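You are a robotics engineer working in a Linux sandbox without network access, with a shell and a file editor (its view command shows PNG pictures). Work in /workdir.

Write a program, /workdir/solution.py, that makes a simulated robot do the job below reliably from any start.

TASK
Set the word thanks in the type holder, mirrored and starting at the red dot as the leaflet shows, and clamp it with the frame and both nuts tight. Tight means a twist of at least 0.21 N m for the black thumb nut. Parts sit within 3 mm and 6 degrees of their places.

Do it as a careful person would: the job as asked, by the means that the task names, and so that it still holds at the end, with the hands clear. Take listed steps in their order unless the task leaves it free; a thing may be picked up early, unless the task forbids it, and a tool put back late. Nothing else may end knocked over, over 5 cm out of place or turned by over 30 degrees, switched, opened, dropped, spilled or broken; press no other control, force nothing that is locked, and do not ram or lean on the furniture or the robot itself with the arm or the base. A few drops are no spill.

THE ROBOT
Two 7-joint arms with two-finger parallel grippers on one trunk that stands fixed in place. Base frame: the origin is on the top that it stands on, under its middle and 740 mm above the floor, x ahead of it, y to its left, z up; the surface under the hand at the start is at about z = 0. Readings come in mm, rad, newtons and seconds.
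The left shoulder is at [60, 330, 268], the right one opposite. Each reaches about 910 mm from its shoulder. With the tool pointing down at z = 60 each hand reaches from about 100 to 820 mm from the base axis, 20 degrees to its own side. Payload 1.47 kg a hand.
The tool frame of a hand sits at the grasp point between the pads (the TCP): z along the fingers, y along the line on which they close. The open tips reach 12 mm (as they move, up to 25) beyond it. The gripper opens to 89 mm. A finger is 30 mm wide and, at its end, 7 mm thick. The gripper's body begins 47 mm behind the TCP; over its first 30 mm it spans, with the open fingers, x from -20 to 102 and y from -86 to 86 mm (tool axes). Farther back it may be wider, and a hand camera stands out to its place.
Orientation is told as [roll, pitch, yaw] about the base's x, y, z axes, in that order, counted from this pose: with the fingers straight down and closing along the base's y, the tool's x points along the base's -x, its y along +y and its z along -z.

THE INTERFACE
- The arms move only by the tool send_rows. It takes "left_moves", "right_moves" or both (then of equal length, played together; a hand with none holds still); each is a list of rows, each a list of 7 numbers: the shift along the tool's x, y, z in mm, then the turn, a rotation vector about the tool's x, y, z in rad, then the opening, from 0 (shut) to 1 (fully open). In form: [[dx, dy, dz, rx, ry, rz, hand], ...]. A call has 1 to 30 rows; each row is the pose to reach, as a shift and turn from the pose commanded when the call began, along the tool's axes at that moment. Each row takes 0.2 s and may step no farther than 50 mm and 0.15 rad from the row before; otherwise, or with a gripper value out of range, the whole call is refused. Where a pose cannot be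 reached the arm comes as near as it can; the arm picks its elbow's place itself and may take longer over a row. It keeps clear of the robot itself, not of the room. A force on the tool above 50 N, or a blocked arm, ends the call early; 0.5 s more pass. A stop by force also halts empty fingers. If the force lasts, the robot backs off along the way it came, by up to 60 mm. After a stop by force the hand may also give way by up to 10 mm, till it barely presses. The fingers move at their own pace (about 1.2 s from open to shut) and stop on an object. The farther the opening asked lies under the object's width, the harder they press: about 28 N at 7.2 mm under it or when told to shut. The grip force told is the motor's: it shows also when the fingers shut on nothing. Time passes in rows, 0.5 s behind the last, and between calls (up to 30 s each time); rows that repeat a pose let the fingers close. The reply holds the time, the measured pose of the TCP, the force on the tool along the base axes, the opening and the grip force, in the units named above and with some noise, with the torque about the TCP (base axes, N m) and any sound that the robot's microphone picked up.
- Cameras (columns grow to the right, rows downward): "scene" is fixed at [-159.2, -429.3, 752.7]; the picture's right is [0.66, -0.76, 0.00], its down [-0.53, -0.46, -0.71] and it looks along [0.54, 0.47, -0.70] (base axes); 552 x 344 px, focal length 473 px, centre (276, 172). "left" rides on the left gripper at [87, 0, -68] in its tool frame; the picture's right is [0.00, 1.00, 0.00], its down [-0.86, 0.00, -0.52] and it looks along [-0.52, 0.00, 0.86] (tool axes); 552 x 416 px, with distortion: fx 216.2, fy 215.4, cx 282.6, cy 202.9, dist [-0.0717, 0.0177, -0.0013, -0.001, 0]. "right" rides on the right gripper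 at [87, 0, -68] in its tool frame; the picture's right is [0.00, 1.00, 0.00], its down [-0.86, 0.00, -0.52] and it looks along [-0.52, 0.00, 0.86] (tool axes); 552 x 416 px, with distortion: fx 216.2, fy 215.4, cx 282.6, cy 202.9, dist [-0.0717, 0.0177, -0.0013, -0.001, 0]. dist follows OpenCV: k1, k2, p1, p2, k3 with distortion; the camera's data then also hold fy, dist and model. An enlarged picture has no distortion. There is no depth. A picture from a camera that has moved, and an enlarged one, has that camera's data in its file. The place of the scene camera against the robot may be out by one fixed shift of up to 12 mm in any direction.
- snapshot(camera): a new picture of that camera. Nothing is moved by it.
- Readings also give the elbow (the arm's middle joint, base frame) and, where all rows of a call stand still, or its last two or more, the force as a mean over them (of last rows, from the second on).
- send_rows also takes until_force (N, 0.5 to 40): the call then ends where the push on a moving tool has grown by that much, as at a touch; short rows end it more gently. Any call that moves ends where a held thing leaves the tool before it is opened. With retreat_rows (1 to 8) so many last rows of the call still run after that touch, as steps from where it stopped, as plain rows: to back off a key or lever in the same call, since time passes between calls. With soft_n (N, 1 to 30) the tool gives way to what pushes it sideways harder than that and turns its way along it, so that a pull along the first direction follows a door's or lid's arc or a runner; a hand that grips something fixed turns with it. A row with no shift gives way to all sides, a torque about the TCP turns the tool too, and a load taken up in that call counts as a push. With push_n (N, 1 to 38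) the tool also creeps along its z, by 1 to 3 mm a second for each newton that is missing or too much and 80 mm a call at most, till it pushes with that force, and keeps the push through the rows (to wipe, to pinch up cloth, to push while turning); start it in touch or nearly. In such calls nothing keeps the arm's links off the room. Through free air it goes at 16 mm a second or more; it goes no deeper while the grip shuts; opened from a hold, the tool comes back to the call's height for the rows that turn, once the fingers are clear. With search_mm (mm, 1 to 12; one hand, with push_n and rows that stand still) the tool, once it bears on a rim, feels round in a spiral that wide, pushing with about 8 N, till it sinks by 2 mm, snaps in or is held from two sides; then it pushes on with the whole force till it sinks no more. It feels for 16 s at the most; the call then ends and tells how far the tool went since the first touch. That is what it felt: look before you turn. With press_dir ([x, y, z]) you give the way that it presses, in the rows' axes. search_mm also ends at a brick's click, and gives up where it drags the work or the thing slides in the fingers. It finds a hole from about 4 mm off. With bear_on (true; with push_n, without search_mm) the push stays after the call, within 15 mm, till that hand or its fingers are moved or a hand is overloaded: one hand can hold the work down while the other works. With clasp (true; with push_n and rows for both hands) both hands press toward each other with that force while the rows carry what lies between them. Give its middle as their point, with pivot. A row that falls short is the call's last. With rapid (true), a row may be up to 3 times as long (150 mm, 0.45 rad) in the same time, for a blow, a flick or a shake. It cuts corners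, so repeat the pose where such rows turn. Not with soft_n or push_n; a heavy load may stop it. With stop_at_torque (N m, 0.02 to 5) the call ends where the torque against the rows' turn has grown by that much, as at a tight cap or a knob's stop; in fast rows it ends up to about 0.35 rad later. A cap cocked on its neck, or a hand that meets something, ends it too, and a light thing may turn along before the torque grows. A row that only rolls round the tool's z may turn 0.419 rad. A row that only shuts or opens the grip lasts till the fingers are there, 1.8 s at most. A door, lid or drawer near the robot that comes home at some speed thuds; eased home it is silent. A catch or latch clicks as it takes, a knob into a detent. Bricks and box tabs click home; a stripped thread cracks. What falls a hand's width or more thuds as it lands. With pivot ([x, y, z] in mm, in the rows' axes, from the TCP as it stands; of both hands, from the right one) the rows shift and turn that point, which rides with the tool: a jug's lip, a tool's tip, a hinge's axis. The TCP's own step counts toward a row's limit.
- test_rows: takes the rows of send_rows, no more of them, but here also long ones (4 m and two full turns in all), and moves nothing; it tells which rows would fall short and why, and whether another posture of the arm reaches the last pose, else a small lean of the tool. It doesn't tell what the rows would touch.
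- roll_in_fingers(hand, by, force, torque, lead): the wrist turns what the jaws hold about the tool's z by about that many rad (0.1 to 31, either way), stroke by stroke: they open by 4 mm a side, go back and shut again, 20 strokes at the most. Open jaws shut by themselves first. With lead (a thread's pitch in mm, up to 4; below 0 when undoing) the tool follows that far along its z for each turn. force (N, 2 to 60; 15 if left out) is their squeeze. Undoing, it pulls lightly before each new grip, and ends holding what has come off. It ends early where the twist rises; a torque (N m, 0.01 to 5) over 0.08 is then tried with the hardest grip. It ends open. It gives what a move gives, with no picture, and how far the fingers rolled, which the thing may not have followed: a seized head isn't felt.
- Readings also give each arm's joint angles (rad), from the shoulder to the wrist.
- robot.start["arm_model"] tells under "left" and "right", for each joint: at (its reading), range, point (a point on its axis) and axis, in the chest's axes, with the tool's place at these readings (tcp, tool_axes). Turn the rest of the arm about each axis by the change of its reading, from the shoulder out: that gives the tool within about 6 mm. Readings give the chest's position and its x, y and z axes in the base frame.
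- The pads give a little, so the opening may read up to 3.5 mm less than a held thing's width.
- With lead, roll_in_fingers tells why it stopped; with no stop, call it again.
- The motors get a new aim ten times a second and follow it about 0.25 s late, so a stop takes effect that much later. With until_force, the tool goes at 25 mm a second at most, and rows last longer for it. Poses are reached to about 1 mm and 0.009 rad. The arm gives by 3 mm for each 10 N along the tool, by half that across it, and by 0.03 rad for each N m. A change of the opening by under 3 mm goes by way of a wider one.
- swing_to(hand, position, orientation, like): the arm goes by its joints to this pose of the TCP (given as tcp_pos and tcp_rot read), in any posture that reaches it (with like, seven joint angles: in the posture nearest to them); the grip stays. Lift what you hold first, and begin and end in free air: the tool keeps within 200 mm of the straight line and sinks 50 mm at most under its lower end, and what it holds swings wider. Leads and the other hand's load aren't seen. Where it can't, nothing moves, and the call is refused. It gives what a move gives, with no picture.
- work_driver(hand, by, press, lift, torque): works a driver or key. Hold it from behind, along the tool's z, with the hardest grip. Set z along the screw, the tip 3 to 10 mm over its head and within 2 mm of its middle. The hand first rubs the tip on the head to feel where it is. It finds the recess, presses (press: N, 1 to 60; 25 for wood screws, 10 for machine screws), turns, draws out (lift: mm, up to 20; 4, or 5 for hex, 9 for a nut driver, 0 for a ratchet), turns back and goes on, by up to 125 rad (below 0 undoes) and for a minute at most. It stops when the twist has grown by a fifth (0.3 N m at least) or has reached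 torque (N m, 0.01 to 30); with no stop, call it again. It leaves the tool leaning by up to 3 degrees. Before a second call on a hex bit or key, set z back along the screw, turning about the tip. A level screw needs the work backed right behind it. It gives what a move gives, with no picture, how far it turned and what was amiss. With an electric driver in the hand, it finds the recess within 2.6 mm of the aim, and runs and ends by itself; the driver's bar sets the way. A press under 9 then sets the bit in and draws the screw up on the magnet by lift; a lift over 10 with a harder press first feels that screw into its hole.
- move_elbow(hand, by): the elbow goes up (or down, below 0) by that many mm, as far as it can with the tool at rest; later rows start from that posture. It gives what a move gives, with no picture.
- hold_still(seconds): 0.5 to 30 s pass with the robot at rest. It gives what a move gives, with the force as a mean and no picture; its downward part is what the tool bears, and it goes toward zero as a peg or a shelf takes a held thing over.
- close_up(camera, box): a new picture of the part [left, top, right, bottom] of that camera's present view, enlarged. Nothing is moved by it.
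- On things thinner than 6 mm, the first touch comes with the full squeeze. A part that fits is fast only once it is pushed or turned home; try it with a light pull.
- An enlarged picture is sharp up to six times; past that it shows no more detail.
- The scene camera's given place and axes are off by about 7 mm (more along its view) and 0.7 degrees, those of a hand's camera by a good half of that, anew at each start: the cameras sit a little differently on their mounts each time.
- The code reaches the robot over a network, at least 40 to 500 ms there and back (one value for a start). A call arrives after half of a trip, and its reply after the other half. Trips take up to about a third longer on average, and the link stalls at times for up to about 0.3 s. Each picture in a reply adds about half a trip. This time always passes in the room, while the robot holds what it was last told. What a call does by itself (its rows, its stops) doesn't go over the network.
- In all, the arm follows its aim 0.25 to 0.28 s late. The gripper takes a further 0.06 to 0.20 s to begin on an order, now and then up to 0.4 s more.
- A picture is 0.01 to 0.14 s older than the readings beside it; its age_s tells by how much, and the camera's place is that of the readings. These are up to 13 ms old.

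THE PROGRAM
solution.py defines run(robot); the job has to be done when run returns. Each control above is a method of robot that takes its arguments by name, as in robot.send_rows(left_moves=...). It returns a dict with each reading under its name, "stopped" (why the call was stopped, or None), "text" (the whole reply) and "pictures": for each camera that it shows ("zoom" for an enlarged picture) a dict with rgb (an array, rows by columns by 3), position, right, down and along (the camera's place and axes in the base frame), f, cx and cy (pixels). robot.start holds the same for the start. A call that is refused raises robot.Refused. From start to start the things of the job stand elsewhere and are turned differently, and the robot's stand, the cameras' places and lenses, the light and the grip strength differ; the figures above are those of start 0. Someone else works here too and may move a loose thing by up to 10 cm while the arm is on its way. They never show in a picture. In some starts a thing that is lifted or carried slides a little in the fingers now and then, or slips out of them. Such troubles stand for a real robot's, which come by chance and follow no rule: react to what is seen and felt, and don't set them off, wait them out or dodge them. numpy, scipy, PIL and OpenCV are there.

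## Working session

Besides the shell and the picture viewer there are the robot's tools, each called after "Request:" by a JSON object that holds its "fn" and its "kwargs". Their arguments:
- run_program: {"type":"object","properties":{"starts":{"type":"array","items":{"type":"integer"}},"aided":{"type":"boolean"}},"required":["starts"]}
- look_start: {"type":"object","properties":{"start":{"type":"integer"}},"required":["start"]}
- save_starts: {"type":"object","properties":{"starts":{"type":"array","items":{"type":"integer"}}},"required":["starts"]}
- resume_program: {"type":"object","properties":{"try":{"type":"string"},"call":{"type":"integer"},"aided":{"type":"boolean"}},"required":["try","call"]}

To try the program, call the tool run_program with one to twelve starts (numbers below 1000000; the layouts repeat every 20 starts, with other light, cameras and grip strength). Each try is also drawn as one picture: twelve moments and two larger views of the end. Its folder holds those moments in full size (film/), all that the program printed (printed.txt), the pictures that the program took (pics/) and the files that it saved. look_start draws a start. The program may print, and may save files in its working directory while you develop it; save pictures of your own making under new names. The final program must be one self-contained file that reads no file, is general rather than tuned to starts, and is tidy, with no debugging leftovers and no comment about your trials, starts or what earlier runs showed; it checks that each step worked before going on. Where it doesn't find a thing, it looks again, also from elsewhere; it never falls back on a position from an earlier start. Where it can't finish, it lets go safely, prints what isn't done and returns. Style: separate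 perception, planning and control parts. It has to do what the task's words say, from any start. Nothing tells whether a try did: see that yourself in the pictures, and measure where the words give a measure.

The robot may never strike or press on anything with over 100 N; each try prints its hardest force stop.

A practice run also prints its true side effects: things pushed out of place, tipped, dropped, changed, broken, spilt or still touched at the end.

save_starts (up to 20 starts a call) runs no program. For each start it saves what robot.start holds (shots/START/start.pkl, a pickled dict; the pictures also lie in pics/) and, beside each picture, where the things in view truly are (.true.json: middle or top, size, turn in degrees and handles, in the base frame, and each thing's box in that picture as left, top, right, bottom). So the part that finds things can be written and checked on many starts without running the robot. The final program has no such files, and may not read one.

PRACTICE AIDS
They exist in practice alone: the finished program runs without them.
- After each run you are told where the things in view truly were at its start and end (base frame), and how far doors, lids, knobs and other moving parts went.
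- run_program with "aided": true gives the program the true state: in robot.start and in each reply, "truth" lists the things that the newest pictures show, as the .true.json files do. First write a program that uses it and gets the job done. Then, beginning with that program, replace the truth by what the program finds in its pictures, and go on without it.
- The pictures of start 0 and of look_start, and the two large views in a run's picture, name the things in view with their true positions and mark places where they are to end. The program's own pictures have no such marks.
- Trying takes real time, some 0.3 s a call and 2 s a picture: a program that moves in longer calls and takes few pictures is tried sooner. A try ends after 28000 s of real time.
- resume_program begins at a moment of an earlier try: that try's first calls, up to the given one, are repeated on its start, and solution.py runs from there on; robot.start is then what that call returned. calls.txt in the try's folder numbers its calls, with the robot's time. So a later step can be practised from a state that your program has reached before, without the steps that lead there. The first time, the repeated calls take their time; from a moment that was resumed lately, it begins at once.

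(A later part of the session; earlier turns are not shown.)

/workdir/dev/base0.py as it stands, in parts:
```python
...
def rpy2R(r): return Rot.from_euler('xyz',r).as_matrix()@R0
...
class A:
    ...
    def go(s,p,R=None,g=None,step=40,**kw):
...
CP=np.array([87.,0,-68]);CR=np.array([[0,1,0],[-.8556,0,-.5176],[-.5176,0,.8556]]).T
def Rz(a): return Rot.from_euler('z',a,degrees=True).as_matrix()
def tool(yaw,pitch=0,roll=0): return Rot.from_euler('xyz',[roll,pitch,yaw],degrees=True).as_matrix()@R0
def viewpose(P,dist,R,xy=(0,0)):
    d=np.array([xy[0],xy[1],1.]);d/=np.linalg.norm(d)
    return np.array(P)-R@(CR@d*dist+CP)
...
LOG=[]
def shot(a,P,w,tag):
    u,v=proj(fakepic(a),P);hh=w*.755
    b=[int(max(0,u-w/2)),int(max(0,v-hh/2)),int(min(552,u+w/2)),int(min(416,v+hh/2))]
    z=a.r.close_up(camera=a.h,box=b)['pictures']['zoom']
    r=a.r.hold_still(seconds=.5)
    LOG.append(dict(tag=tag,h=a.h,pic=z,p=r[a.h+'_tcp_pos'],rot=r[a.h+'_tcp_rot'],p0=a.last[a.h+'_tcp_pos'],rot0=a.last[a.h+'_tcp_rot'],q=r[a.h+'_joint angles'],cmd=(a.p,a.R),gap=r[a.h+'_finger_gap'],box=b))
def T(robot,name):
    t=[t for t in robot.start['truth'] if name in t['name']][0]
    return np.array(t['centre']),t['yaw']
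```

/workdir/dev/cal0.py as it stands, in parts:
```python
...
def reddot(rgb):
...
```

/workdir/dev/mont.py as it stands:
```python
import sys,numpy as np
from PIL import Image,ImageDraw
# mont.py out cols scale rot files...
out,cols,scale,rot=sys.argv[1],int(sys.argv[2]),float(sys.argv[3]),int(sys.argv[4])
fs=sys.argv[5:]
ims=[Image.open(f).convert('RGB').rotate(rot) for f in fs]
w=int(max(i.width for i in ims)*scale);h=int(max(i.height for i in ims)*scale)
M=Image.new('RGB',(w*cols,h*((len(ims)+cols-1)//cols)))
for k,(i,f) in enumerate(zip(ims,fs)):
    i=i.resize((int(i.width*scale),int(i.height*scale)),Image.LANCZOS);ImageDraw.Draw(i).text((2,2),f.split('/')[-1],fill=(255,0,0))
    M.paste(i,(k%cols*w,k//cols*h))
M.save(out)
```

```bash
cd /workdir; cat > dev/cal2.py <<'E'
from cal0 import *
L=pickle.load(open(sys.argv[1]+'/log.pkl','rb'))
p0=L[0]['cmd'][0];R0_=L[0]['cmd'][1]
for e in L:
    r=reddot(e['pic']['rgb']);p=e['pic'];C=np.array([p['right'],p['down'],p['along']]).T
    n=np.r_[(r[0]-[p['cx'],p['cy']])/p['f'],1];d=C@n;X=p['position']+d*(21.3-p['position'][2])/d[2]
    print(e['tag'].ljust(16),'ray',(n[1::-1]*180).round(2),'world',X[:2].round(2),'tcp',(e['p']-p0).round(1),'cam',(p['position']-p0-R0_@CP).round(1),(Rot.from_matrix(C@CR.T@R0_.T).as_rotvec()*1000).round(1),(np.array(e['p'])-e['p0']).round(1))
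E
python3 dev/cal2.py runs/005_start0
```

```text
same             ray [-5.4  -1.23] world [294.68 -51.21] tcp [-0.7 -0.7 -1.4] cam [ 1.  -1.5 -1.6] [ 1.7 -1.2 -1.6] [-0.5  0.5 -0.2]
same             ray [-5.46 -1.37] world [294.69 -51.26] tcp [-0.7 -0.7 -1.4] cam [ 1.  -1.4 -1.5] [ 1.6 -1.6 -1.5] [-0.5  0.5 -0.2]
same             ray [-5.46 -1.35] world [294.69 -51.24] tcp [-0.7 -0.7 -1.4] cam [ 1.  -1.4 -1.5] [ 1.6 -1.6 -1.5] [-0.5  0.5 -0.2]
same             ray [-5.46 -1.36] world [294.69 -51.25] tcp [-0.7 -0.7 -1.4] cam [ 1.  -1.4 -1.5] [ 1.6 -1.6 -1.5] [-0.5  0.5 -0.2]Traceback (most recent call last):
  File "/workdir/dev/cal2.py", line 6, in <module>
    n=np.r_[(r[0]-[p['cx'],p['cy']])/p['f'],1];d=C@n;X=p['position']+d*(21.3-p['position'][2])/d[2]
             ~^^^
TypeError: 'NoneType' object is not subscriptable
```

```bash
cd /workdir; sed -i "s/^    n=np.r_/    if r is None: continue\n    n=np.r_/" dev/cal2.py; python3 dev/cal2.py runs/005_start0 | tail -n +5
```

```text
box              ray [-5.5  -1.33] world [294.65 -51.23] tcp [-0.7 -0.7 -1.4] cam [ 1.  -1.4 -1.5] [ 1.6 -1.6 -1.5] [-0.5  0.5 -0.2]
box              ray [-5.46 -1.35] world [294.69 -51.25] tcp [-0.7 -0.7 -1.4] cam [ 1.  -1.4 -1.4] [ 1.6 -1.6 -1.5] [-0.5  0.5 -0.2]
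box              ray [-5.5  -1.41] world [294.65 -51.3 ] tcp [-0.7 -0.7 -1.4] cam [ 1.  -1.4 -1.5] [ 1.6 -1.6 -1.5] [-0.5  0.5 -0.2]
box140           ray [-5.52 -1.37] world [294.63 -51.26] tcp [-0.7 -0.7 -1.4] cam [ 1.  -1.4 -1.5] [ 1.6 -1.6 -1.5] [-0.5  0.5 -0.2]
box60            ray [-5.43 -1.37] world [294.72 -51.27] tcp [-0.7 -0.7 -1.4] cam [ 1.  -1.4 -1.5] [ 1.6 -1.6 -1.5] [-0.5  0.5 -0.2]
x1               ray [-6.28 -2.04] world [294.79 -51.33] tcp [ 0.2 -0.2 -1.6] cam [ 1.9 -0.8 -1.3] [ 1.6 -1.7 -1.4] [-0.1 -0.1  0. ]
x2               ray [-6.26 -1.99] world [294.61 -51.26] tcp [ 0.3 -0.2 -0.2] cam [ 1.7 -0.8 -0.3] [ 1.8 -1.9 -1.6] [ 0.   0.  -0.1]
x3               ray [-6.91 -1.22] world [294.63 -51.19] tcp [ 0.7 -0.6 -0.5] cam [ 2.4 -1.5 -0.4] [ 1.8 -1.7 -1.5] [0.  0.  0.1]
x4               ray [-6.9  -1.23] world [294.64 -51.21] tcp [ 0.7 -0.6 -0.5] cam [ 2.4 -1.5 -0.4] [ 1.7 -1.7 -1.5] [0. 0. 0.]
x5               ray [-7.7  -1.92] world [294.65 -51.27] tcp [ 1.6 -0.2 -0.4] cam [ 3.2 -0.9 -0.6] [ 1.8 -1.7 -1.3] [-0.1 -0.1  0. ]
x6               ray [-7.71 -1.92] world [294.64 -51.29] tcp [ 1.6 -0.2 -0.4] cam [ 3.2 -0.9 -0.6] [ 1.7 -1.7 -1.3] [0. 0. 0.]
x5               ray [-7.72 -1.92] world [294.64 -51.3 ] tcp [ 1.6 -0.2 -0.4] cam [ 3.2 -0.9 -0.6] [ 1.7 -1.7 -1.3] [0. 0. 0.]
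x4               ray [-7.7  -1.91] world [294.66 -51.28] tcp [ 1.6 -0.2 -0.4] cam [ 3.2 -0.9 -0.6] [ 1.7 -1.7 -1.3] [0. 0. 0.]
x3               ray [-7.71 -1.92] world [294.64 -51.28] tcp [ 1.6 -0.2 -0.4] cam [ 3.2 -0.9 -0.6] [ 1.8 -1.7 -1.3] [0. 0. 0.]
x2               ray [-6.23 -2.  ] world [294.64 -51.2 ] tcp [ 0.3 -0.2 -0.7] cam [ 1.7 -0.7 -0.3] [ 1.6 -1.9 -1.3] [ 0.1  0.1 -0.1]
x1               ray [-6.24 -2.01] world [294.72 -51.21] tcp [ 0.3 -0.2 -0.7] cam [ 1.8 -0.7 -0.3] [ 1.6 -1.8 -1.2] [0. 0. 0.]
x0               ray [-6.24 -2.02] world [294.71 -51.22] tcp [ 0.3 -0.2 -0.7] cam [ 1.8 -0.7 -0.3] [ 1.6 -1.8 -1.2] [0. 0. 0.]
from[20, 0, 0]   ray [-5.54 -1.89] world [294.83 -51.24] tcp [-0.4 -0.3 -0.7] cam [ 1.2 -0.8 -0.5] [ 1.3 -1.9 -1.4] [ 0.2  0.2 -0.2]
from[-20, 0, 0]  ray [-6.21 -2.24] world [294.69 -51.23] tcp [0.1 0.1 0.5] cam [ 1.8 -0.5  0.6] [ 1.7 -1.7 -1.2] [0. 0. 0.]
from[0, 25, 0]   ray [-5.23 -2.04] world [294.75 -51.19] tcp [-0.8  0.2 -0.1] cam [ 0.8 -0.6 -0.1] [ 1.3 -2.  -1.2] [0.  0.3 0. ]
from[0, -25, 0]  ray [-6.07 -1.78] world [294.42 -51.28] tcp [ 0.2 -0.1  0.4] cam [ 1.4 -1.   0.4] [ 1.6 -1.6 -1.2] [-0.1 -0.2 -0.1]
from[0, 0, 25]   ray [-6.49 -2.63] world [294.77 -51.09] tcp [0.5 0.5 0.1] cam [2.1 0.1 0.1] [ 1.3 -1.9 -1.2] [-0.1  0.   0.2]
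from[0, 0, 25]   ray [-6.2  -1.72] world [294.78 -51.35] tcp [ 0.2 -0.5  0.3] cam [ 1.8 -1.1  0.1] [ 1.4 -2.  -1.5] [-0.1  0.   0.1]
from[0, 0, 25]   ray [-6.12 -2.36] world [294.68 -51.24] tcp [0.2 0.3 0. ] cam [ 1.7 -0.4  0.1] [ 1.7 -1.6 -1.6] [-0.1  0.   0.2]
from[0, 0, -20]  ray [-6.68 -1.67] world [294.77 -51.38] tcp [ 0.4 -0.5 -0.3] cam [ 2.3 -1.2 -0.2] [ 1.5 -1.8 -1.3] [ 0.1  0.1 -0.2]
from[20, 0, 0]   ray [-6.36 -2.04] world [294.78 -51.36] tcp [ 0.4 -0.1 -0.1] cam [ 2.  -0.8 -0.1] [ 1.5 -1.8 -1.3] [ 0.2  0.2 -0.2]
from[-20, 0, 0]  ray [-5.5  -1.43] world [294.57 -51.37] tcp [-0.7 -0.7  0. ] cam [ 1.  -1.4  0.1] [ 1.4 -1.4 -1.3] [0.1 0.3 0.4]
```

```bash
cd /workdir; python3 dev/mont.py dev/m.png 4 0.55 0 $(ls runs/004_start0/pics/*zoom.png | head -16)
cat dev/base0.py > solution.py; cat >> solution.py <<'E'
def run(robot):
    L=A(robot,'left');R=A(robot,'right')
    c,y=T(robot,'holder');H=lambda x,v,z: np.r_[c[:2],8]+Rz(y)@[x,v,z]
    R.go([400,-380,300])
    a=L
    # whole holder and parts from several sides
    for yaw,pit,dist in ((0,30,190),(0,0,190),(0,-20,200),(90,10,200),(180,25,190),(180,0,190)):
        Rt=tool(yaw,pit);p=viewpose(H(0,0,15),dist,Rt,(0,-.2));a.go(p,Rt)
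        shot(a,H(0,0,15),380,'holder')
        for x in (-100,-55,55,100): shot(a,H(x,0,20),100,'holder')
    a.go([330,60,200],tool(90))
    a.go([330,60,200],tool(0))
    f,_=T(robot,'frame')
    for pit in (30,-5):
        Rt=tool(0,pit);a.go(viewpose(f,190,Rt,(0,-.3)),Rt)
        shot(a,f,380,'frame')
        for x in (-100,-55,55,100): shot(a,f+Rz(y)@[x,0,0],100,'frame')
    for a,names in ((L,'taks'),(R,'hn1')):
        for n in names:
            P,ly=T(robot,'letter '+n if n!='1' else 'nut')
            for yaw,pit,xy in ((0,20,(0,-.2)),(0,-25,(0,-.1)),(0,0,(.9 if a is L else -.9,-.3))):
                if n in 'as': yaw=100;pit=min(pit,10);xy=(-xy[0],xy[1])
                if n=='h': yaw=-90;xy=(-xy[0],xy[1])
                Rt=tool(yaw,pit);p=viewpose(P,170+30*abs(xy[0]),Rt,xy);p[2]=max(p[2],75)
                a.go(p,Rt);shot(a,P,92,n)
        a.go([400,a.p[1]*1.5,300],tool(0))
        for g in (1,.6,.3,0):
            a.go(a.p,g=g);robot.hold_still(seconds=1);shot(a,a.p,300 if g>.5 else 160,'fingers')
    pickle.dump(LOG,open('log.pkl','wb'))
E
```

```text
(no output)
```

View /workdir/dev/m.png

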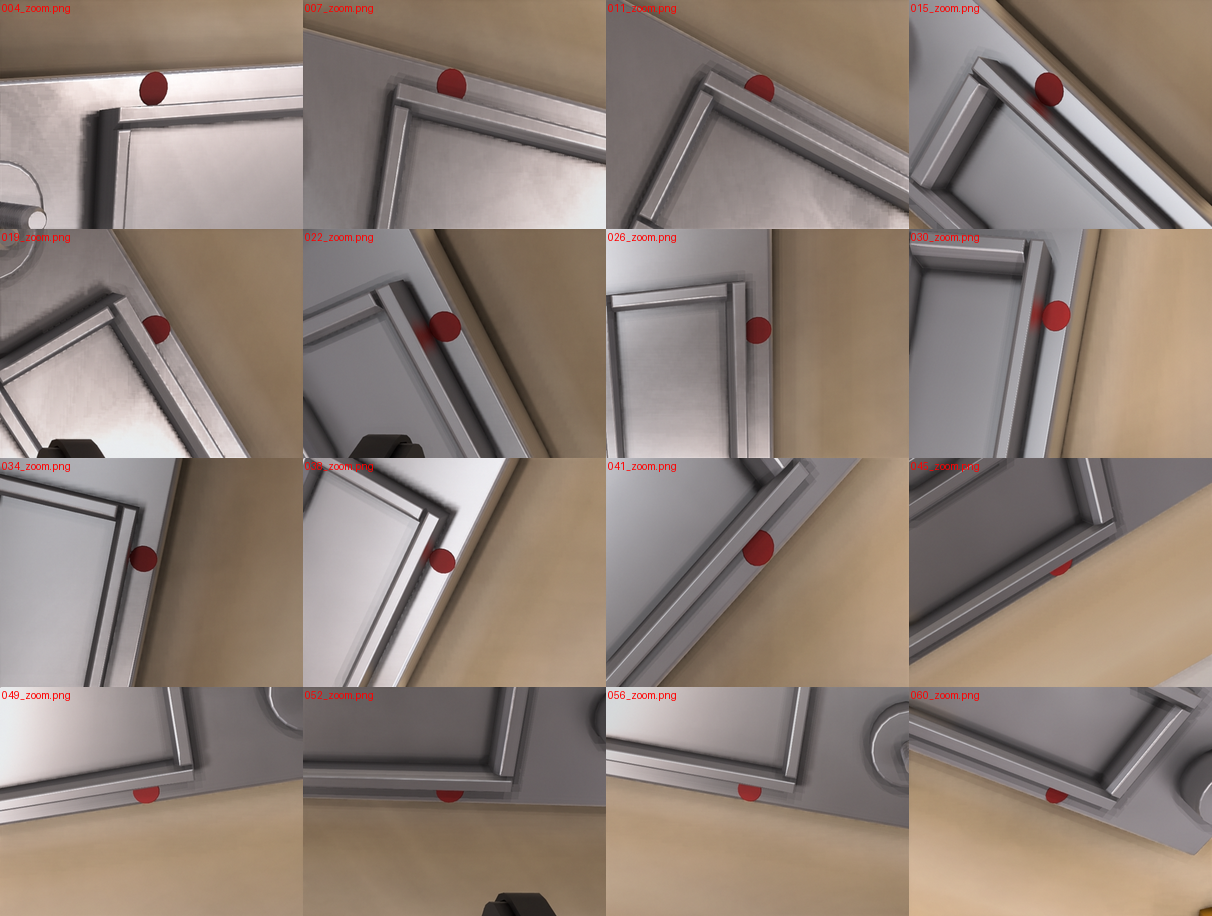

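Request:
{"fn": "run_program", "kwargs": {"starts": [0], "aided": true}}

```text
start 0: the program ran to its end; ended at 266 s after 188 calls; force stops 0; side effects: none; picture: runs/006_start0/film.png
truly, at the start (base frame, mm): type holder middle [322.0, 4.0, 30.0], turned -88.0 degrees; letter t type middle [357.0, 155.0, 25.0], turned 7.0 degrees; letter h type middle [266.0, -173.0, 25.0], turned 129.0 degrees; letter a type middle [288.0, 214.0, 25.0], turned 137.0 degrees; letter n type middle [331.0, -203.0, 25.0], turned 18.0 degrees; letter k type middle [422.0, 245.0, 25.0], turned -11.0 degrees; letter s type middle [221.0, 236.0, 25.0], turned -110.0 degrees; blue clamp frame middle [447.0, 8.0, 21.0], turned -88.0 degrees; black thumb nut middle [398.0, -148.0, 15.0], turned 16.0 degrees; black thumb nut middle [408.0, -269.0, 15.0], turned -13.0 degrees; type project board middle [362.0, 5.0, 9.0], turned -88.0 degrees; leaflet middle [639.0, -3.0, 133.0], turned -90.0 degrees
truly, at the end (base frame, mm): type holder middle [322.0, 4.0, 30.0], turned -88.0 degrees; letter t type middle [357.0, 155.0, 25.0], turned 7.0 degrees; letter h type middle [266.0, -173.0, 25.0], turned 129.0 degrees; letter a type middle [288.0, 214.0, 25.0], turned 137.0 degrees; letter n type middle [331.0, -203.0, 25.0], turned 18.0 degrees; letter k type middle [422.0, 245.0, 25.0], turned -11.0 degrees; letter s type middle [221.0, 236.0, 25.0], turned -110.0 degrees; blue clamp frame middle [447.0, 8.0, 21.0], turned -88.0 degrees; black thumb nut middle [398.0, -148.0, 15.0], turned 16.0 degrees; black thumb nut middle [408.0, -269.0, 15.0], turned -13.0 degrees; type project board middle [362.0, 5.0, 9.0], turned -88.0 degrees; leaflet middle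 [644.0, -4.0, 133.0], turned -91.0 degrees
t_wrist_torque: [0.01, 0.02, -0.06]
left_finger_gap: 88.8
left_grip_force: 0.1
left_joint angles: [1.656, -1.751, -0.836, 3.163, -0.794, 1.873, 0.29]
left_elbow: [123.0, 620.2, 250.6]
left hand out of reach, approached as far as the arm can: row 3 (row 3: joint 4 at its end (1 is at the shoulder); short by 12.0 mm and 0.035 rad)
right_tcp_pos: [400.2, -380.3, 300.5]
right_tcp_rot: [0.0, 0.0, 0.001]
right_force: [0.5, -0.5, -0.5]
right_wrist_torque: [0.02, -0.05, -0.01]
right_finger_gap: 88.6
right_grip_force: 0.1
right_joint angles: [1.126, -0.881, -0.864, 2.224, -0.628, 1.581, -2.665]
right_elbow: [7.9, -532.2, 481.3]
left joints allow a turn about the tool's z of: [0.349, 0.0]
chest position: [-0.0, 0.1, 267.9]
chest axes: [[1.0, 0.0001, 0.0], [-0.0001, 1.0, 0.0], [0.0, 0.0, 1.0]]
stops so far: 1
clock: 175.8
left_tcp_pos: [167.7, 261.7, 129.4]
left_tcp_rot: [0.016, -0.131, 1.52]
left_force: [-0.1, 0.1, 0.8]
left_wrist_torque: [0.01, -0.01, -0.02]
left_finger_gap: 88.8
left_grip_force: 0.1
left_joint angles: [1.66, -1.808, -0.808, 3.06, -0.81, 1.995, -0.019]
left_elbow: [123.6, 619.5, 234.6]
left hand out of reach, approached as far as the arm can: row 2 (row 2: the arm would meet the robot's body; short by 8.0 mm and 0.035 rad)
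right_tcp_pos: [400.3, -380.7, 300.3]
right_tcp_rot: [0.0, 0.0, 0.0]
right_force: [-0.3, -0.2, 0.5]
right_wrist_torque: [0.0, 0.01, 0.02]
right_finger_gap: 88.6
right_grip_force: 0.1
right_joint angles: [1.124, -0.881, -0.864, 2.225, -0.628, 1.581, -2.665]
right_elbow: [7.9, -532.2, 481.3]
left joints allow a turn about the tool's z of: [0.0, -1.92]
chest position: [-0.0, 0.1, 267.9]
chest axes: [[1.0, 0.0, 0.0], [0.0, 1.0, 0.0], [0.0, 0.0, 1.0]]
stops so far: 1
clock: 217.4
left_tcp_pos: [166.5, 261.8, 129.0]
left_tcp_rot: [0.016, -0.131, 1.52]
left_force: [0.3, -0.4, 0.3]
left_wrist_torque: [-0.02, 0.05, -0.01]
left_finger_gap: 0.0
left_grip_force: 23.0
left_joint angles: [1.656, -1.808, -0.805, 3.063, -0.806, 1.993, -0.017]
left_elbow: [123.9, 618.6, 233.2]
right_tcp_pos: [394.8, -201.7, 101.7]
right_tcp_rot: [-0.014, 0.354, -0.003]
right_force: [0.1, 0.4, 0.0]
right_wrist_torque: [-0.03, 0.0, 0.0]
right_finger_gap: 88.6
right_grip_force: 0.0
right_joint angles: [2.149, -1.669, -1.332, 2.176, -1.168, 1.953, -1.852]
right_elbow: [261.1, -544.1, 254.1]
right joints allow a turn about the tool's z of: [5.76, -1.222]
chest position: [-0.0, 0.1, 267.9]
chest axes: [[1.0, 0.0, 0.0], [0.0, 1.0, 0.0], [0.0, 0.0, 1.0]]
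stops so far: 1
```

```bash
cd /workdir; grep -E "reach|stopped" runs/006_start0/printed.txt | cut -c1-220; cat > dev/show.py <<'E'
import sys,pickle,numpy as np
from PIL import Image,ImageDraw
L=pickle.load(open(sys.argv[1]+'/log.pkl','rb'));cols=int(sys.argv[2]);sc=float(sys.argv[3]);idx=eval(sys.argv[4]);idx=list(idx)
w,h=int(552*sc),int(417*sc);M=Image.new('RGB',(w*cols,h*((len(idx)+cols-1)//cols)))
for k,i in enumerate(idx):
    im=Image.fromarray(L[i]['pic']['rgb']).resize((w,h),Image.LANCZOS);ImageDraw.Draw(im).text((2,2),f"{i} {L[i]['tag']}",fill=(255,0,0));M.paste(im,(k%cols*w,k//cols*h))
M.save('dev/m.png');print(len(L))
E
python3 dev/show.py runs/006_start0 4 0.7 "[40,41,42,43,44,46,47,49,50,56,57,59,60,61,62,63]"
```

```text
left hand out of reach, approached as far as the arm can: row 4 (row 4: joint 2, 4 at its end (1 is at the shoulder); short by 6.0 mm and 0.017 rad)
stopped in row 11 (left hand): the arm was blocked (forearm on something outside); the commanded pose is now the measured one
left hand out of reach, approached as far as the arm can: row 3 (row 3: joint 4 at its end (1 is at the shoulder); short by 12.0 mm and 0.035 rad)
left hand out of reach, approached as far as the arm can: row 2 (row 2: the arm would meet the robot's body; short by 8.0 mm and 0.035 rad)
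69
```

View /workdir/dev/m.png

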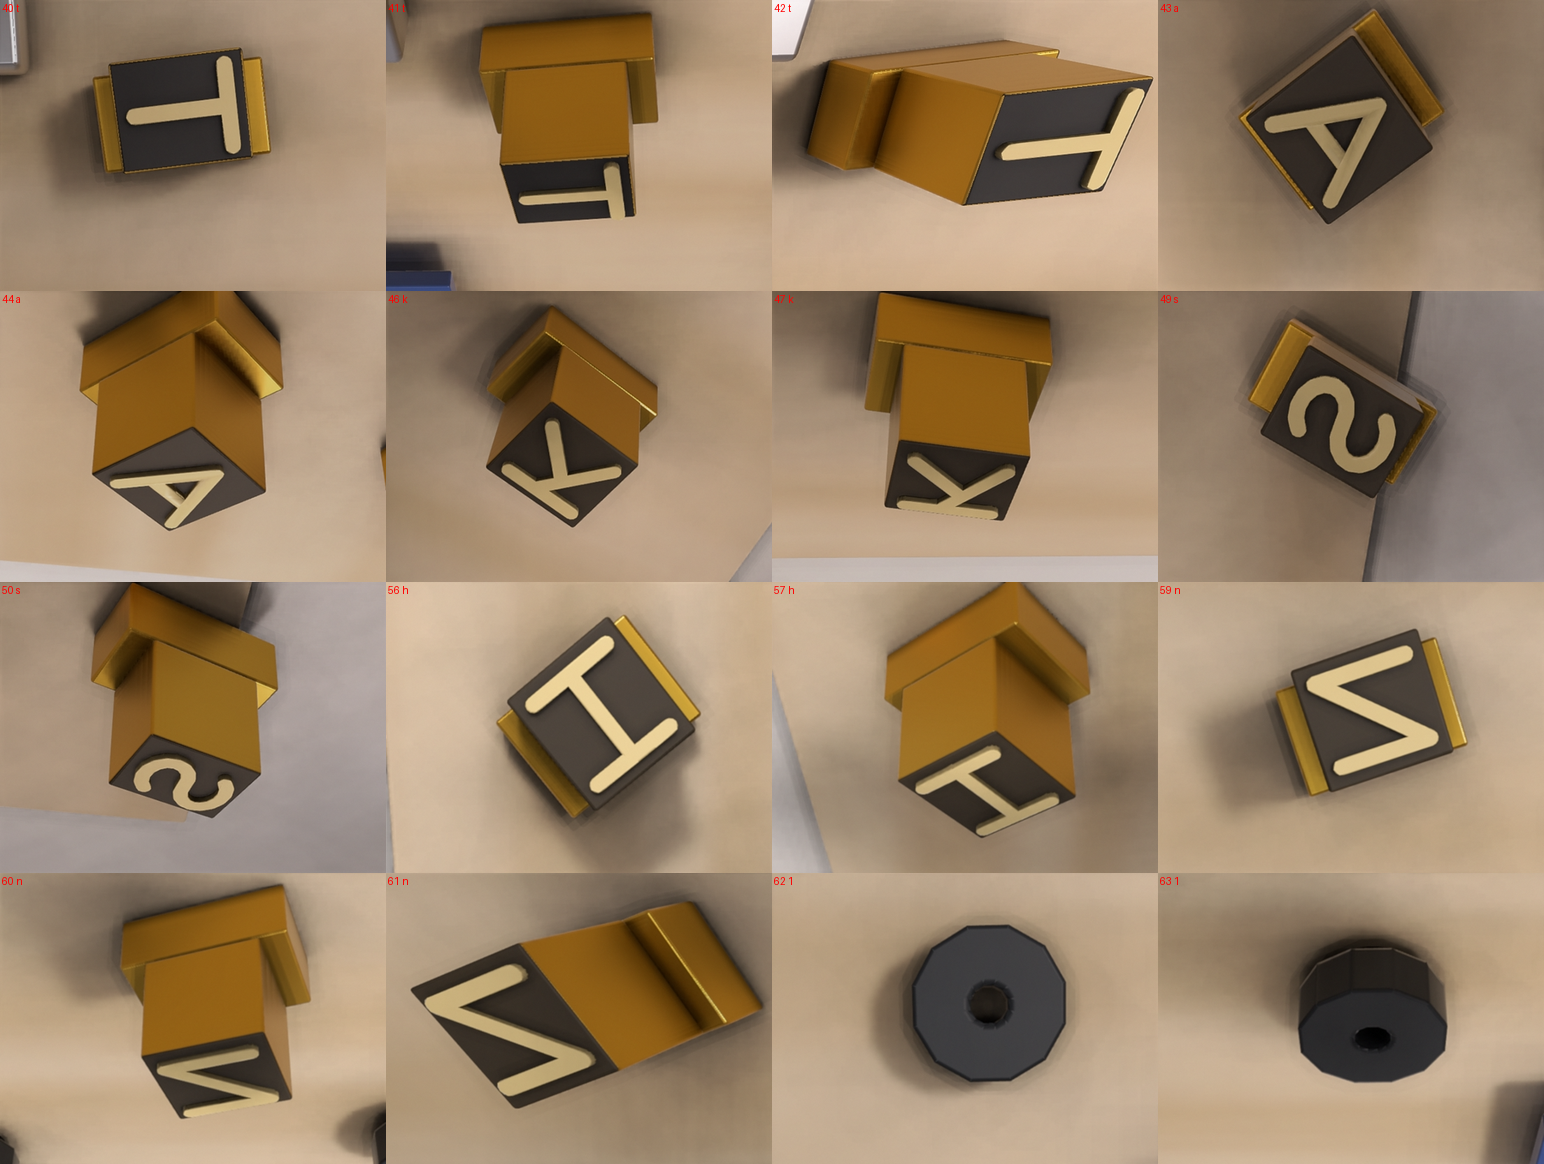

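```bash
cd /workdir; python3 dev/show.py runs/006_start0 3 0.95 "[1,2,11,13,16,19,31,37,64,65,67,68]"
```

```text
69
```

View /workdir/dev/m.png

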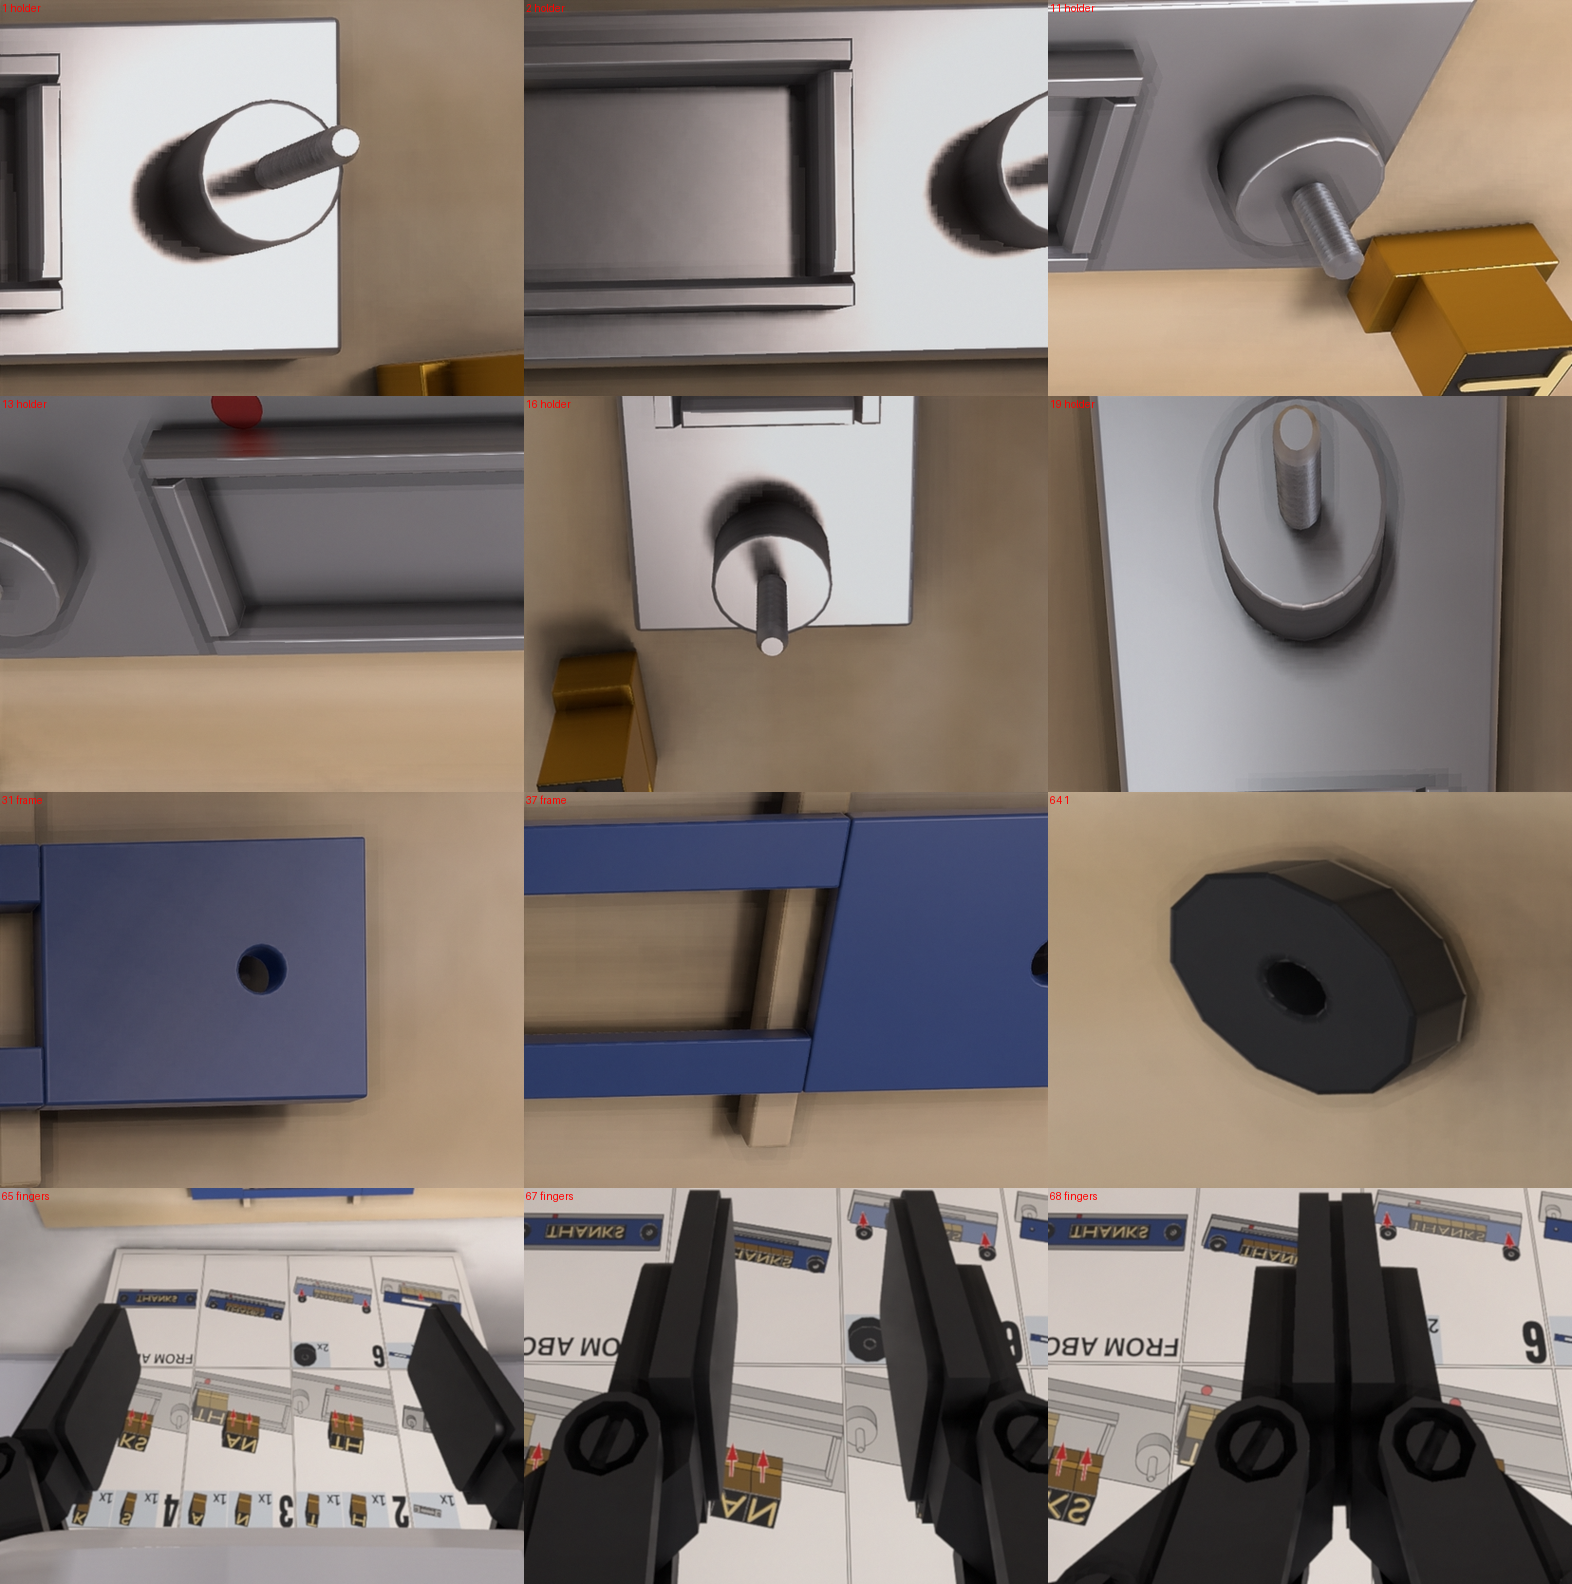

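```bash
cd /workdir; cat > dev/meas.py <<'E'
import sys;sys.path.insert(0,'dev')
from base0 import *
from scipy.optimize import least_squares
from PIL import Image
np.set_printoptions(suppress=True,linewidth=150,precision=3)
def cam(pic,he):
    C=Rot.from_matrix(np.array([pic['right'],pic['down'],pic['along']]).T).as_matrix()
    return pic['position']+C@he[:3],C@Rot.from_rotvec(np.array(he[3:6])/1000).as_matrix()
def pr(pic,he,P):
    o,C=cam(pic,he);q=(P-o)@C;s=1+he[6]/100 if len(he)>6 else 1
    return q[:,:2]/q[:,2:]*pic['f']*s+[pic['cx'],pic['cy']],q[:,2]
def prism(poly,z0,z1):
    poly=np.array(poly,float);e=np.roll(poly,-1,0)-poly;n=np.c_[e[:,1],-e[:,0]];n/=np.linalg.norm(n,axis=1)[:,None]
    return np.r_[np.c_[n,0*n[:,0]],[[0,0,1],[0,0,-1]]],np.r_[(n*poly).sum(1),z1,-z0]
def rect(a,b,x=0,y=0): return np.array([[-a,-b],[a,-b],[a,b],[-a,b]])+[x,y]
def ngon(r,n,x=0,y=0,ph=0): t=(np.arange(n)+ph)*2*np.pi/n;return np.c_[x+r*np.cos(t),y+r*np.sin(t)]
def seg(a,b,n,m=.06):
    a=np.array(a,float);b=np.array(b,float);t=(m+(1-2*m)*(np.arange(n)+.5)/n)[:,None];return np.c_[a+t*(b-a),np.tile((b-a)/np.linalg.norm(b-a),(n,1))]
def loop(poly,z,ns):
    return np.vstack([seg([*poly[i],z],[*poly[(i+1)%len(poly)],z],ns[i%len(ns)]) for i in range(len(poly))])
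def circ(r,x,y,z,n):
    t=np.arange(n)*2*np.pi/n;return np.c_[x+r*np.cos(t),y+r*np.sin(t),z+0*t,-np.sin(t),np.cos(t),0*t]
def hidden(P,o,solids,eps=.05):
    h=np.zeros(len(P),bool)
    for N,d in solids:
        a=P@N.T-d+eps;b=(o-P)@N.T
        with np.errstate(all='ignore'): t=-a/b
        lo=np.where(b<0,t,0).max(1).clip(0);hi=np.where(b>=0,t,1).min(1);h|=lo<hi
    return h
def prep(pic):
    if 'f32' not in pic: pic['f32']=np.log(cv2.GaussianBlur(pic['rgb'].astype(np.float32),(0,0),.8)+25)
    return pic['f32']
def search(pic,uv,n,rng):
    s=np.arange(-int(rng*2)-2,int(rng*2)+3)*.5;t=np.c_[-n[:,1],n[:,0]];v=0
    for k in (-2,0,2):
        X=(uv[:,None]+s[None,:,None]*n[:,None]+k*t[:,None]).astype(np.float32);v=v+cv2.remap(prep(pic),X[...,0],X[...,1],cv2.INTER_LINEAR,borderMode=cv2.BORDER_REPLICATE)/3
    g=np.linalg.norm(v[:,2:]-v[:,:-2],axis=2);s=s[1:-1]
    pk=(g[:,1:-1]>=g[:,2:])&(g[:,1:-1]>g[:,:-2]);sc=np.sqrt(g[:,1:-1])*pk*np.exp(-(s[1:-1]/rng)**2);i=sc.argmax(1)+1;r=np.arange(len(i))
    a,b,c=g[r,i-1],g[r,i],g[r,i+1];return s[i]+.5*np.clip(.5*(a-c)/(a-2*b+c-1e-9),-1,1),b*(sc.max(1)>0)
def fit(P,free,scene,obs,ranges,verbose=True):
    """scene(P)-> {name:(R,t,edges,solids)}; obs: (pic,hand,name)"""
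    he=lambda P,h:np.array([P[h[0]+k] for k in ('x','y','z','rx','ry','rz','f')])
    for rg in ranges:
        S=scene(P);M=[]
        for pic,h,name in obs:
            R,t,E,sol=S[name];o,_=cam(pic,he(P,h));W=E[:,:3]@R.T+t
            uv,z=pr(pic,he(P,h),W);u2,_=pr(pic,he(P,h),W+.1*E[:,3:]@R.T);d=u2-uv;d/=np.linalg.norm(d,axis=1)[:,None];n=np.c_[d[:,1],-d[:,0]]
            i=np.where(~hidden(E[:,:3],R.T@(o-t),sol)&(uv>4).all(1)&(uv<[547,412]).all(1))[0]
            if len(i)==0: continue
            mm=z[i]/pic['f'];off,g=search(pic,uv[i],n[i],max(2,rg/mm.mean()));k=g>.025
            M.append((pic,h,name,i[k],uv[i[k]]+off[k,None]*n[i[k]],n[i[k]],mm[k]))
        def res(x):
            Q={**P,**dict(zip(free,x))};S=scene(Q);o=[]
            for pic,h,name,i,u,n,mm in M:
                R,t,E,_=S[name];o.append(((pr(pic,he(Q,h),E[i,:3]@R.T+t)[0]-u)*n).sum(1)*mm)
            return np.hstack(o)
        s=least_squares(res,[P[k] for k in free],loss='cauchy',f_scale=max(.12,rg/4),max_nfev=12);P.update(zip(free,s.x))
    if verbose: print(len(s.fun),'med',np.median(abs(s.fun)).round(3),{k:round(float(P[k]),2) for k in free})
    return M
def draw(P,scene,obs,cols=3,sc=1):
    S=scene(P);ims=[]
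    for pic,h,name in obs:
        he=np.array([P[h[0]+k] for k in ('x','y','z','rx','ry','rz','f')]);R,t,E,sol=S[name];o,_=cam(pic,he);im=pic['rgb'].copy()
        uv,_=pr(pic,he,E[~hidden(E[:,:3],R.T@(o-t),sol),:3]@R.T+t)
        for u in uv:
            if abs(u).max()<2000: cv2.circle(im,(int(u[0]*16),int(u[1]*16)),14,(0,255,0),-1,cv2.LINE_AA,4)
        ims.append(cv2.resize(im,None,fx=sc,fy=sc,interpolation=cv2.INTER_AREA))
    while len(ims)%cols: ims.append(ims[0]*0)
    Image.fromarray(np.vstack([np.hstack(ims[i:i+cols]) for i in range(0,len(ims),cols)])).save('dev/m.png')
E
cat > dev/meas1.py <<'E'
from meas import *
L=pickle.load(open('runs/006_start0/log.pkl','rb'));L4=pickle.load(open('runs/004_start0/log.pkl','rb'))
P=dict(lx=1.35,ly=4.75,lz=4.35,lrx=.6,lry=6.5,lrz=-1.2,lf=0,rx=-1,ry=.45,rz=2,rrx=-6.4,rry=-10,rrz=-4,rf=0,
 hx=322,hy=4,hz=8,hyaw=-88,hr=0,hp=0,pl=120,pw=30,pt=13,wl=67,ww=22,wz=19,il=63.5,iw=18.5,sx=100,br=13,bz=24,sr=2.5,sz=43,dx=52,dy=-26,dr=4,dz=13.3)
def scene(P):
    g=type('o',(),P)
    E=[loop(rect(g.pl,g.pw),g.pt,[80,24]),loop(rect(g.wl,g.ww),g.wz,[40,14]),loop(rect(g.il,g.iw),g.wz,[40,14]),circ(g.dr,g.dx,g.dy,g.dz,20)]
    sol=[prism(rect(g.pl,g.pw),0,g.pt),prism(rect(g.wl,g.ww),0,g.wz)]
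    for s in (-1,1):
        E+=[circ(g.br,s*g.sx,0,g.bz,36),circ(g.sr,s*g.sx,0,g.sz,16)];sol+=[prism(ngon(g.br,12,s*g.sx),0,g.bz),prism(ngon(3.2,8,s*g.sx),0,g.sz)]
    return {'holder':(Rot.from_euler('xyz',[g.hr,g.hp,g.hyaw],degrees=True).as_matrix(),np.array([g.hx,g.hy,g.hz]),np.vstack(E),sol)}
obs=[(e['pic'],e['h'],'holder') for e in L+L4 if e['tag'] in('holder','dot')]
if __name__=='__main__':
    free=[k for k in P if k not in('hz','lf','rf','hr','hp') and k[0]!='r']
    o=[o for o in obs if o[1]=='left']
    fit(P,['hx','hy','hyaw','lx','ly','lz','lrx','lry','lrz'],scene,o,[5,4,3,2])
    fit(P,[k for k in free if k not in('il','iw')],scene,o,[3,2,2,1.5]);fit(P,free+['lf','hr','hp'],scene,o,[1,.7,.5,.5])
    draw(P,scene,[obs[i] for i in (1,4,11,13,16,19)]);pickle.dump(P,open('dev/P1.pkl','wb'))
E
time python3 dev/meas1.py
```

```text
8400 med 0.546 {'hx': 323.81, 'hy': 3.94, 'hyaw': -88.11, 'lx': 1.11, 'ly': 3.2, 'lz': 2.56, 'lrx': -11.32, 'lry': 7.03, 'lrz': -4.96}
8470 med 0.225 {'lx': 1.21, 'ly': 4.91, 'lz': 3.22, 'lrx': -1.42, 'lry': 6.2, 'lrz': -3.49, 'hx': 323.75, 'hy': 3.93, 'hyaw': -88.43, 'pl': 118.72, 'pw': 28.87, 'pt': 13.23, 'wl': 66.89, 'ww': 21.31, 'wz': 20.69, 'sx': 100.16, 'br': 11.71, 'bz': 24.75, 'sr': 1.99, 'sz': 43.89, 'dx': 52.17, 'dy': -25.46, 'dr': 3.9, 'dz': 13.27}
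7973 med 0.163 {'lx': 1.42, 'ly': 5.52, 'lz': 4.1, 'lrx': 2.08, 'lry': 5.24, 'lrz': -3.35, 'hx': 323.66, 'hy': 3.92, 'hyaw': -88.47, 'pl': 118.7, 'pw': 28.74, 'pt': 13.12, 'wl': 66.85, 'ww': 21.26, 'wz': 20.69, 'il': 63.43, 'iw': 18.18, 'sx': 100.03, 'br': 11.58, 'bz': 24.55, 'sr': 1.95, 'sz': 43.96, 'dx': 52.31, 'dy': -25.88, 'dr': 3.41, 'dz': 12.92, 'lf': -0.35, 'hr': -0.11, 'hp': -0.06}
real	0m16.599s
user	0m23.575s
sys	0m0.414s
```

View /workdir/dev/m.png

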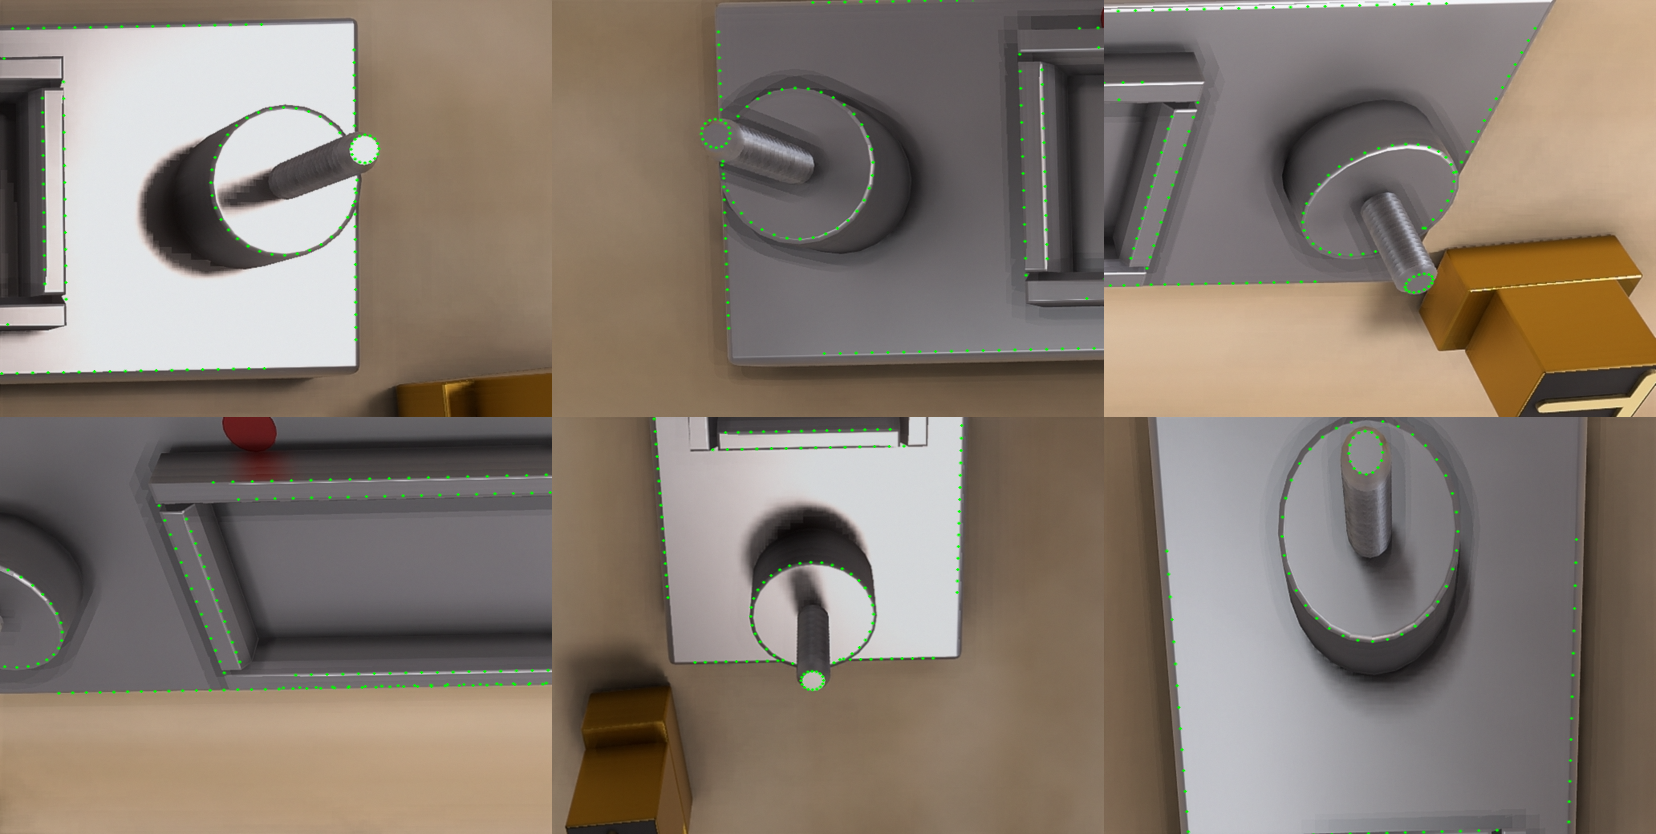

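```bash
cd /workdir; cat >> dev/meas.py <<'E'
def load(runs):
    """take the world offset of the picture poses out, with the TCP readings"""
    L=sum([pickle.load(open(r+'/log.pkl','rb')) for r in runs],[])
    for h in ('left','right'):
        D=[e for e in L if e['h']==h]
        if not D: continue
        C=[cam(e['pic'],np.zeros(6)) for e in D]
        def res(x):
            W=Rot.from_rotvec(x[3:6]/1000).as_matrix();Mr=Rot.from_rotvec(x[9:12]/1000).as_matrix()@Rot.from_matrix(CR).as_matrix();o=[]
            for e,(p,c) in zip(D,C):
                R=W@c@Mr.T;o+=[*(W@p+x[:3]-R@x[6:9]-e['p']),*Rot.from_matrix(R@rpy2R(e['rot']).T).as_rotvec()*250]
            return np.array(o)
        s=least_squares(res,[0]*6+[*CP]+[0]*3);print(h,s.x,s.fun.reshape(-1,6).std(0));W=Rot.from_rotvec(s.x[3:6]/1000).as_matrix()
        for e in D:
            p=e['pic'];p['position']=W@p['position']+s.x[:3]
            for k in('right','down','along'):p[k]=W@p[k]
    return L
E
cat > dev/meas2.py <<'E'
from meas import *
L=load(['runs/006_start0','runs/004_start0']);load(['runs/004_start2'])
he={'left':np.array([1.4,5.3,4.1,1.5,5.5,-3]),'right':np.array([-1,.45,2,-6.4,-10,-4])}
ims=[]
for i,(x,y,a) in {40:(357,155,7),56:(266,-173,129),43:(288,214,137),59:(331,-203,18),46:(422,245,-11),49:(221,236,-110)}.items():
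    u,v=np.meshgrid(np.arange(-240,240)/16,-np.arange(-240,240)/16);P=np.c_[u.ravel(),v.ravel(),0*u.ravel()]@Rz(a).T+[x,y,42]
    uv=pr(L[i]['pic'],he[L[i]['h']],P)[0].astype(np.float32).reshape(480,480,2);im=cv2.remap(L[i]['pic']['rgb'],uv[...,0],uv[...,1],cv2.INTER_CUBIC)
    for k in range(0,480,80): im[k,::4]=(0,255,255);im[::4,k]=(0,255,255)
    ims.append(im)
Image.fromarray(np.vstack([np.hstack(ims[:3]),np.hstack(ims[3:])])).save('dev/m.png')
E
python3 dev/meas2.py
```

```text
left [ -1.609   0.548  -0.63   -1.601   0.211  -0.388  86.534   0.035 -67.68    0.292   0.355   0.046] [0.143 0.152 0.202 0.168 0.126 0.16 ]
right [  1.068  -0.169  -0.62   -1.804   0.438  -0.336  86.55   -0.031 -67.685  -0.27    0.81   -0.042] [0.146 0.189 0.235 0.133 0.169 0.168]
left [ -0.543  -1.531  -0.268   0.629   0.34    0.027  86.578  -0.053 -67.932   0.381   0.614  -0.788] [0.185 0.147 0.18  0.199 0.186 0.182]
right [ -0.463   1.146  -0.039   0.377   0.326   0.108  86.67    0.054 -68.09   -0.051   0.603  -0.615] [0.207 0.217 0.179 0.207 0.198 0.189]
```

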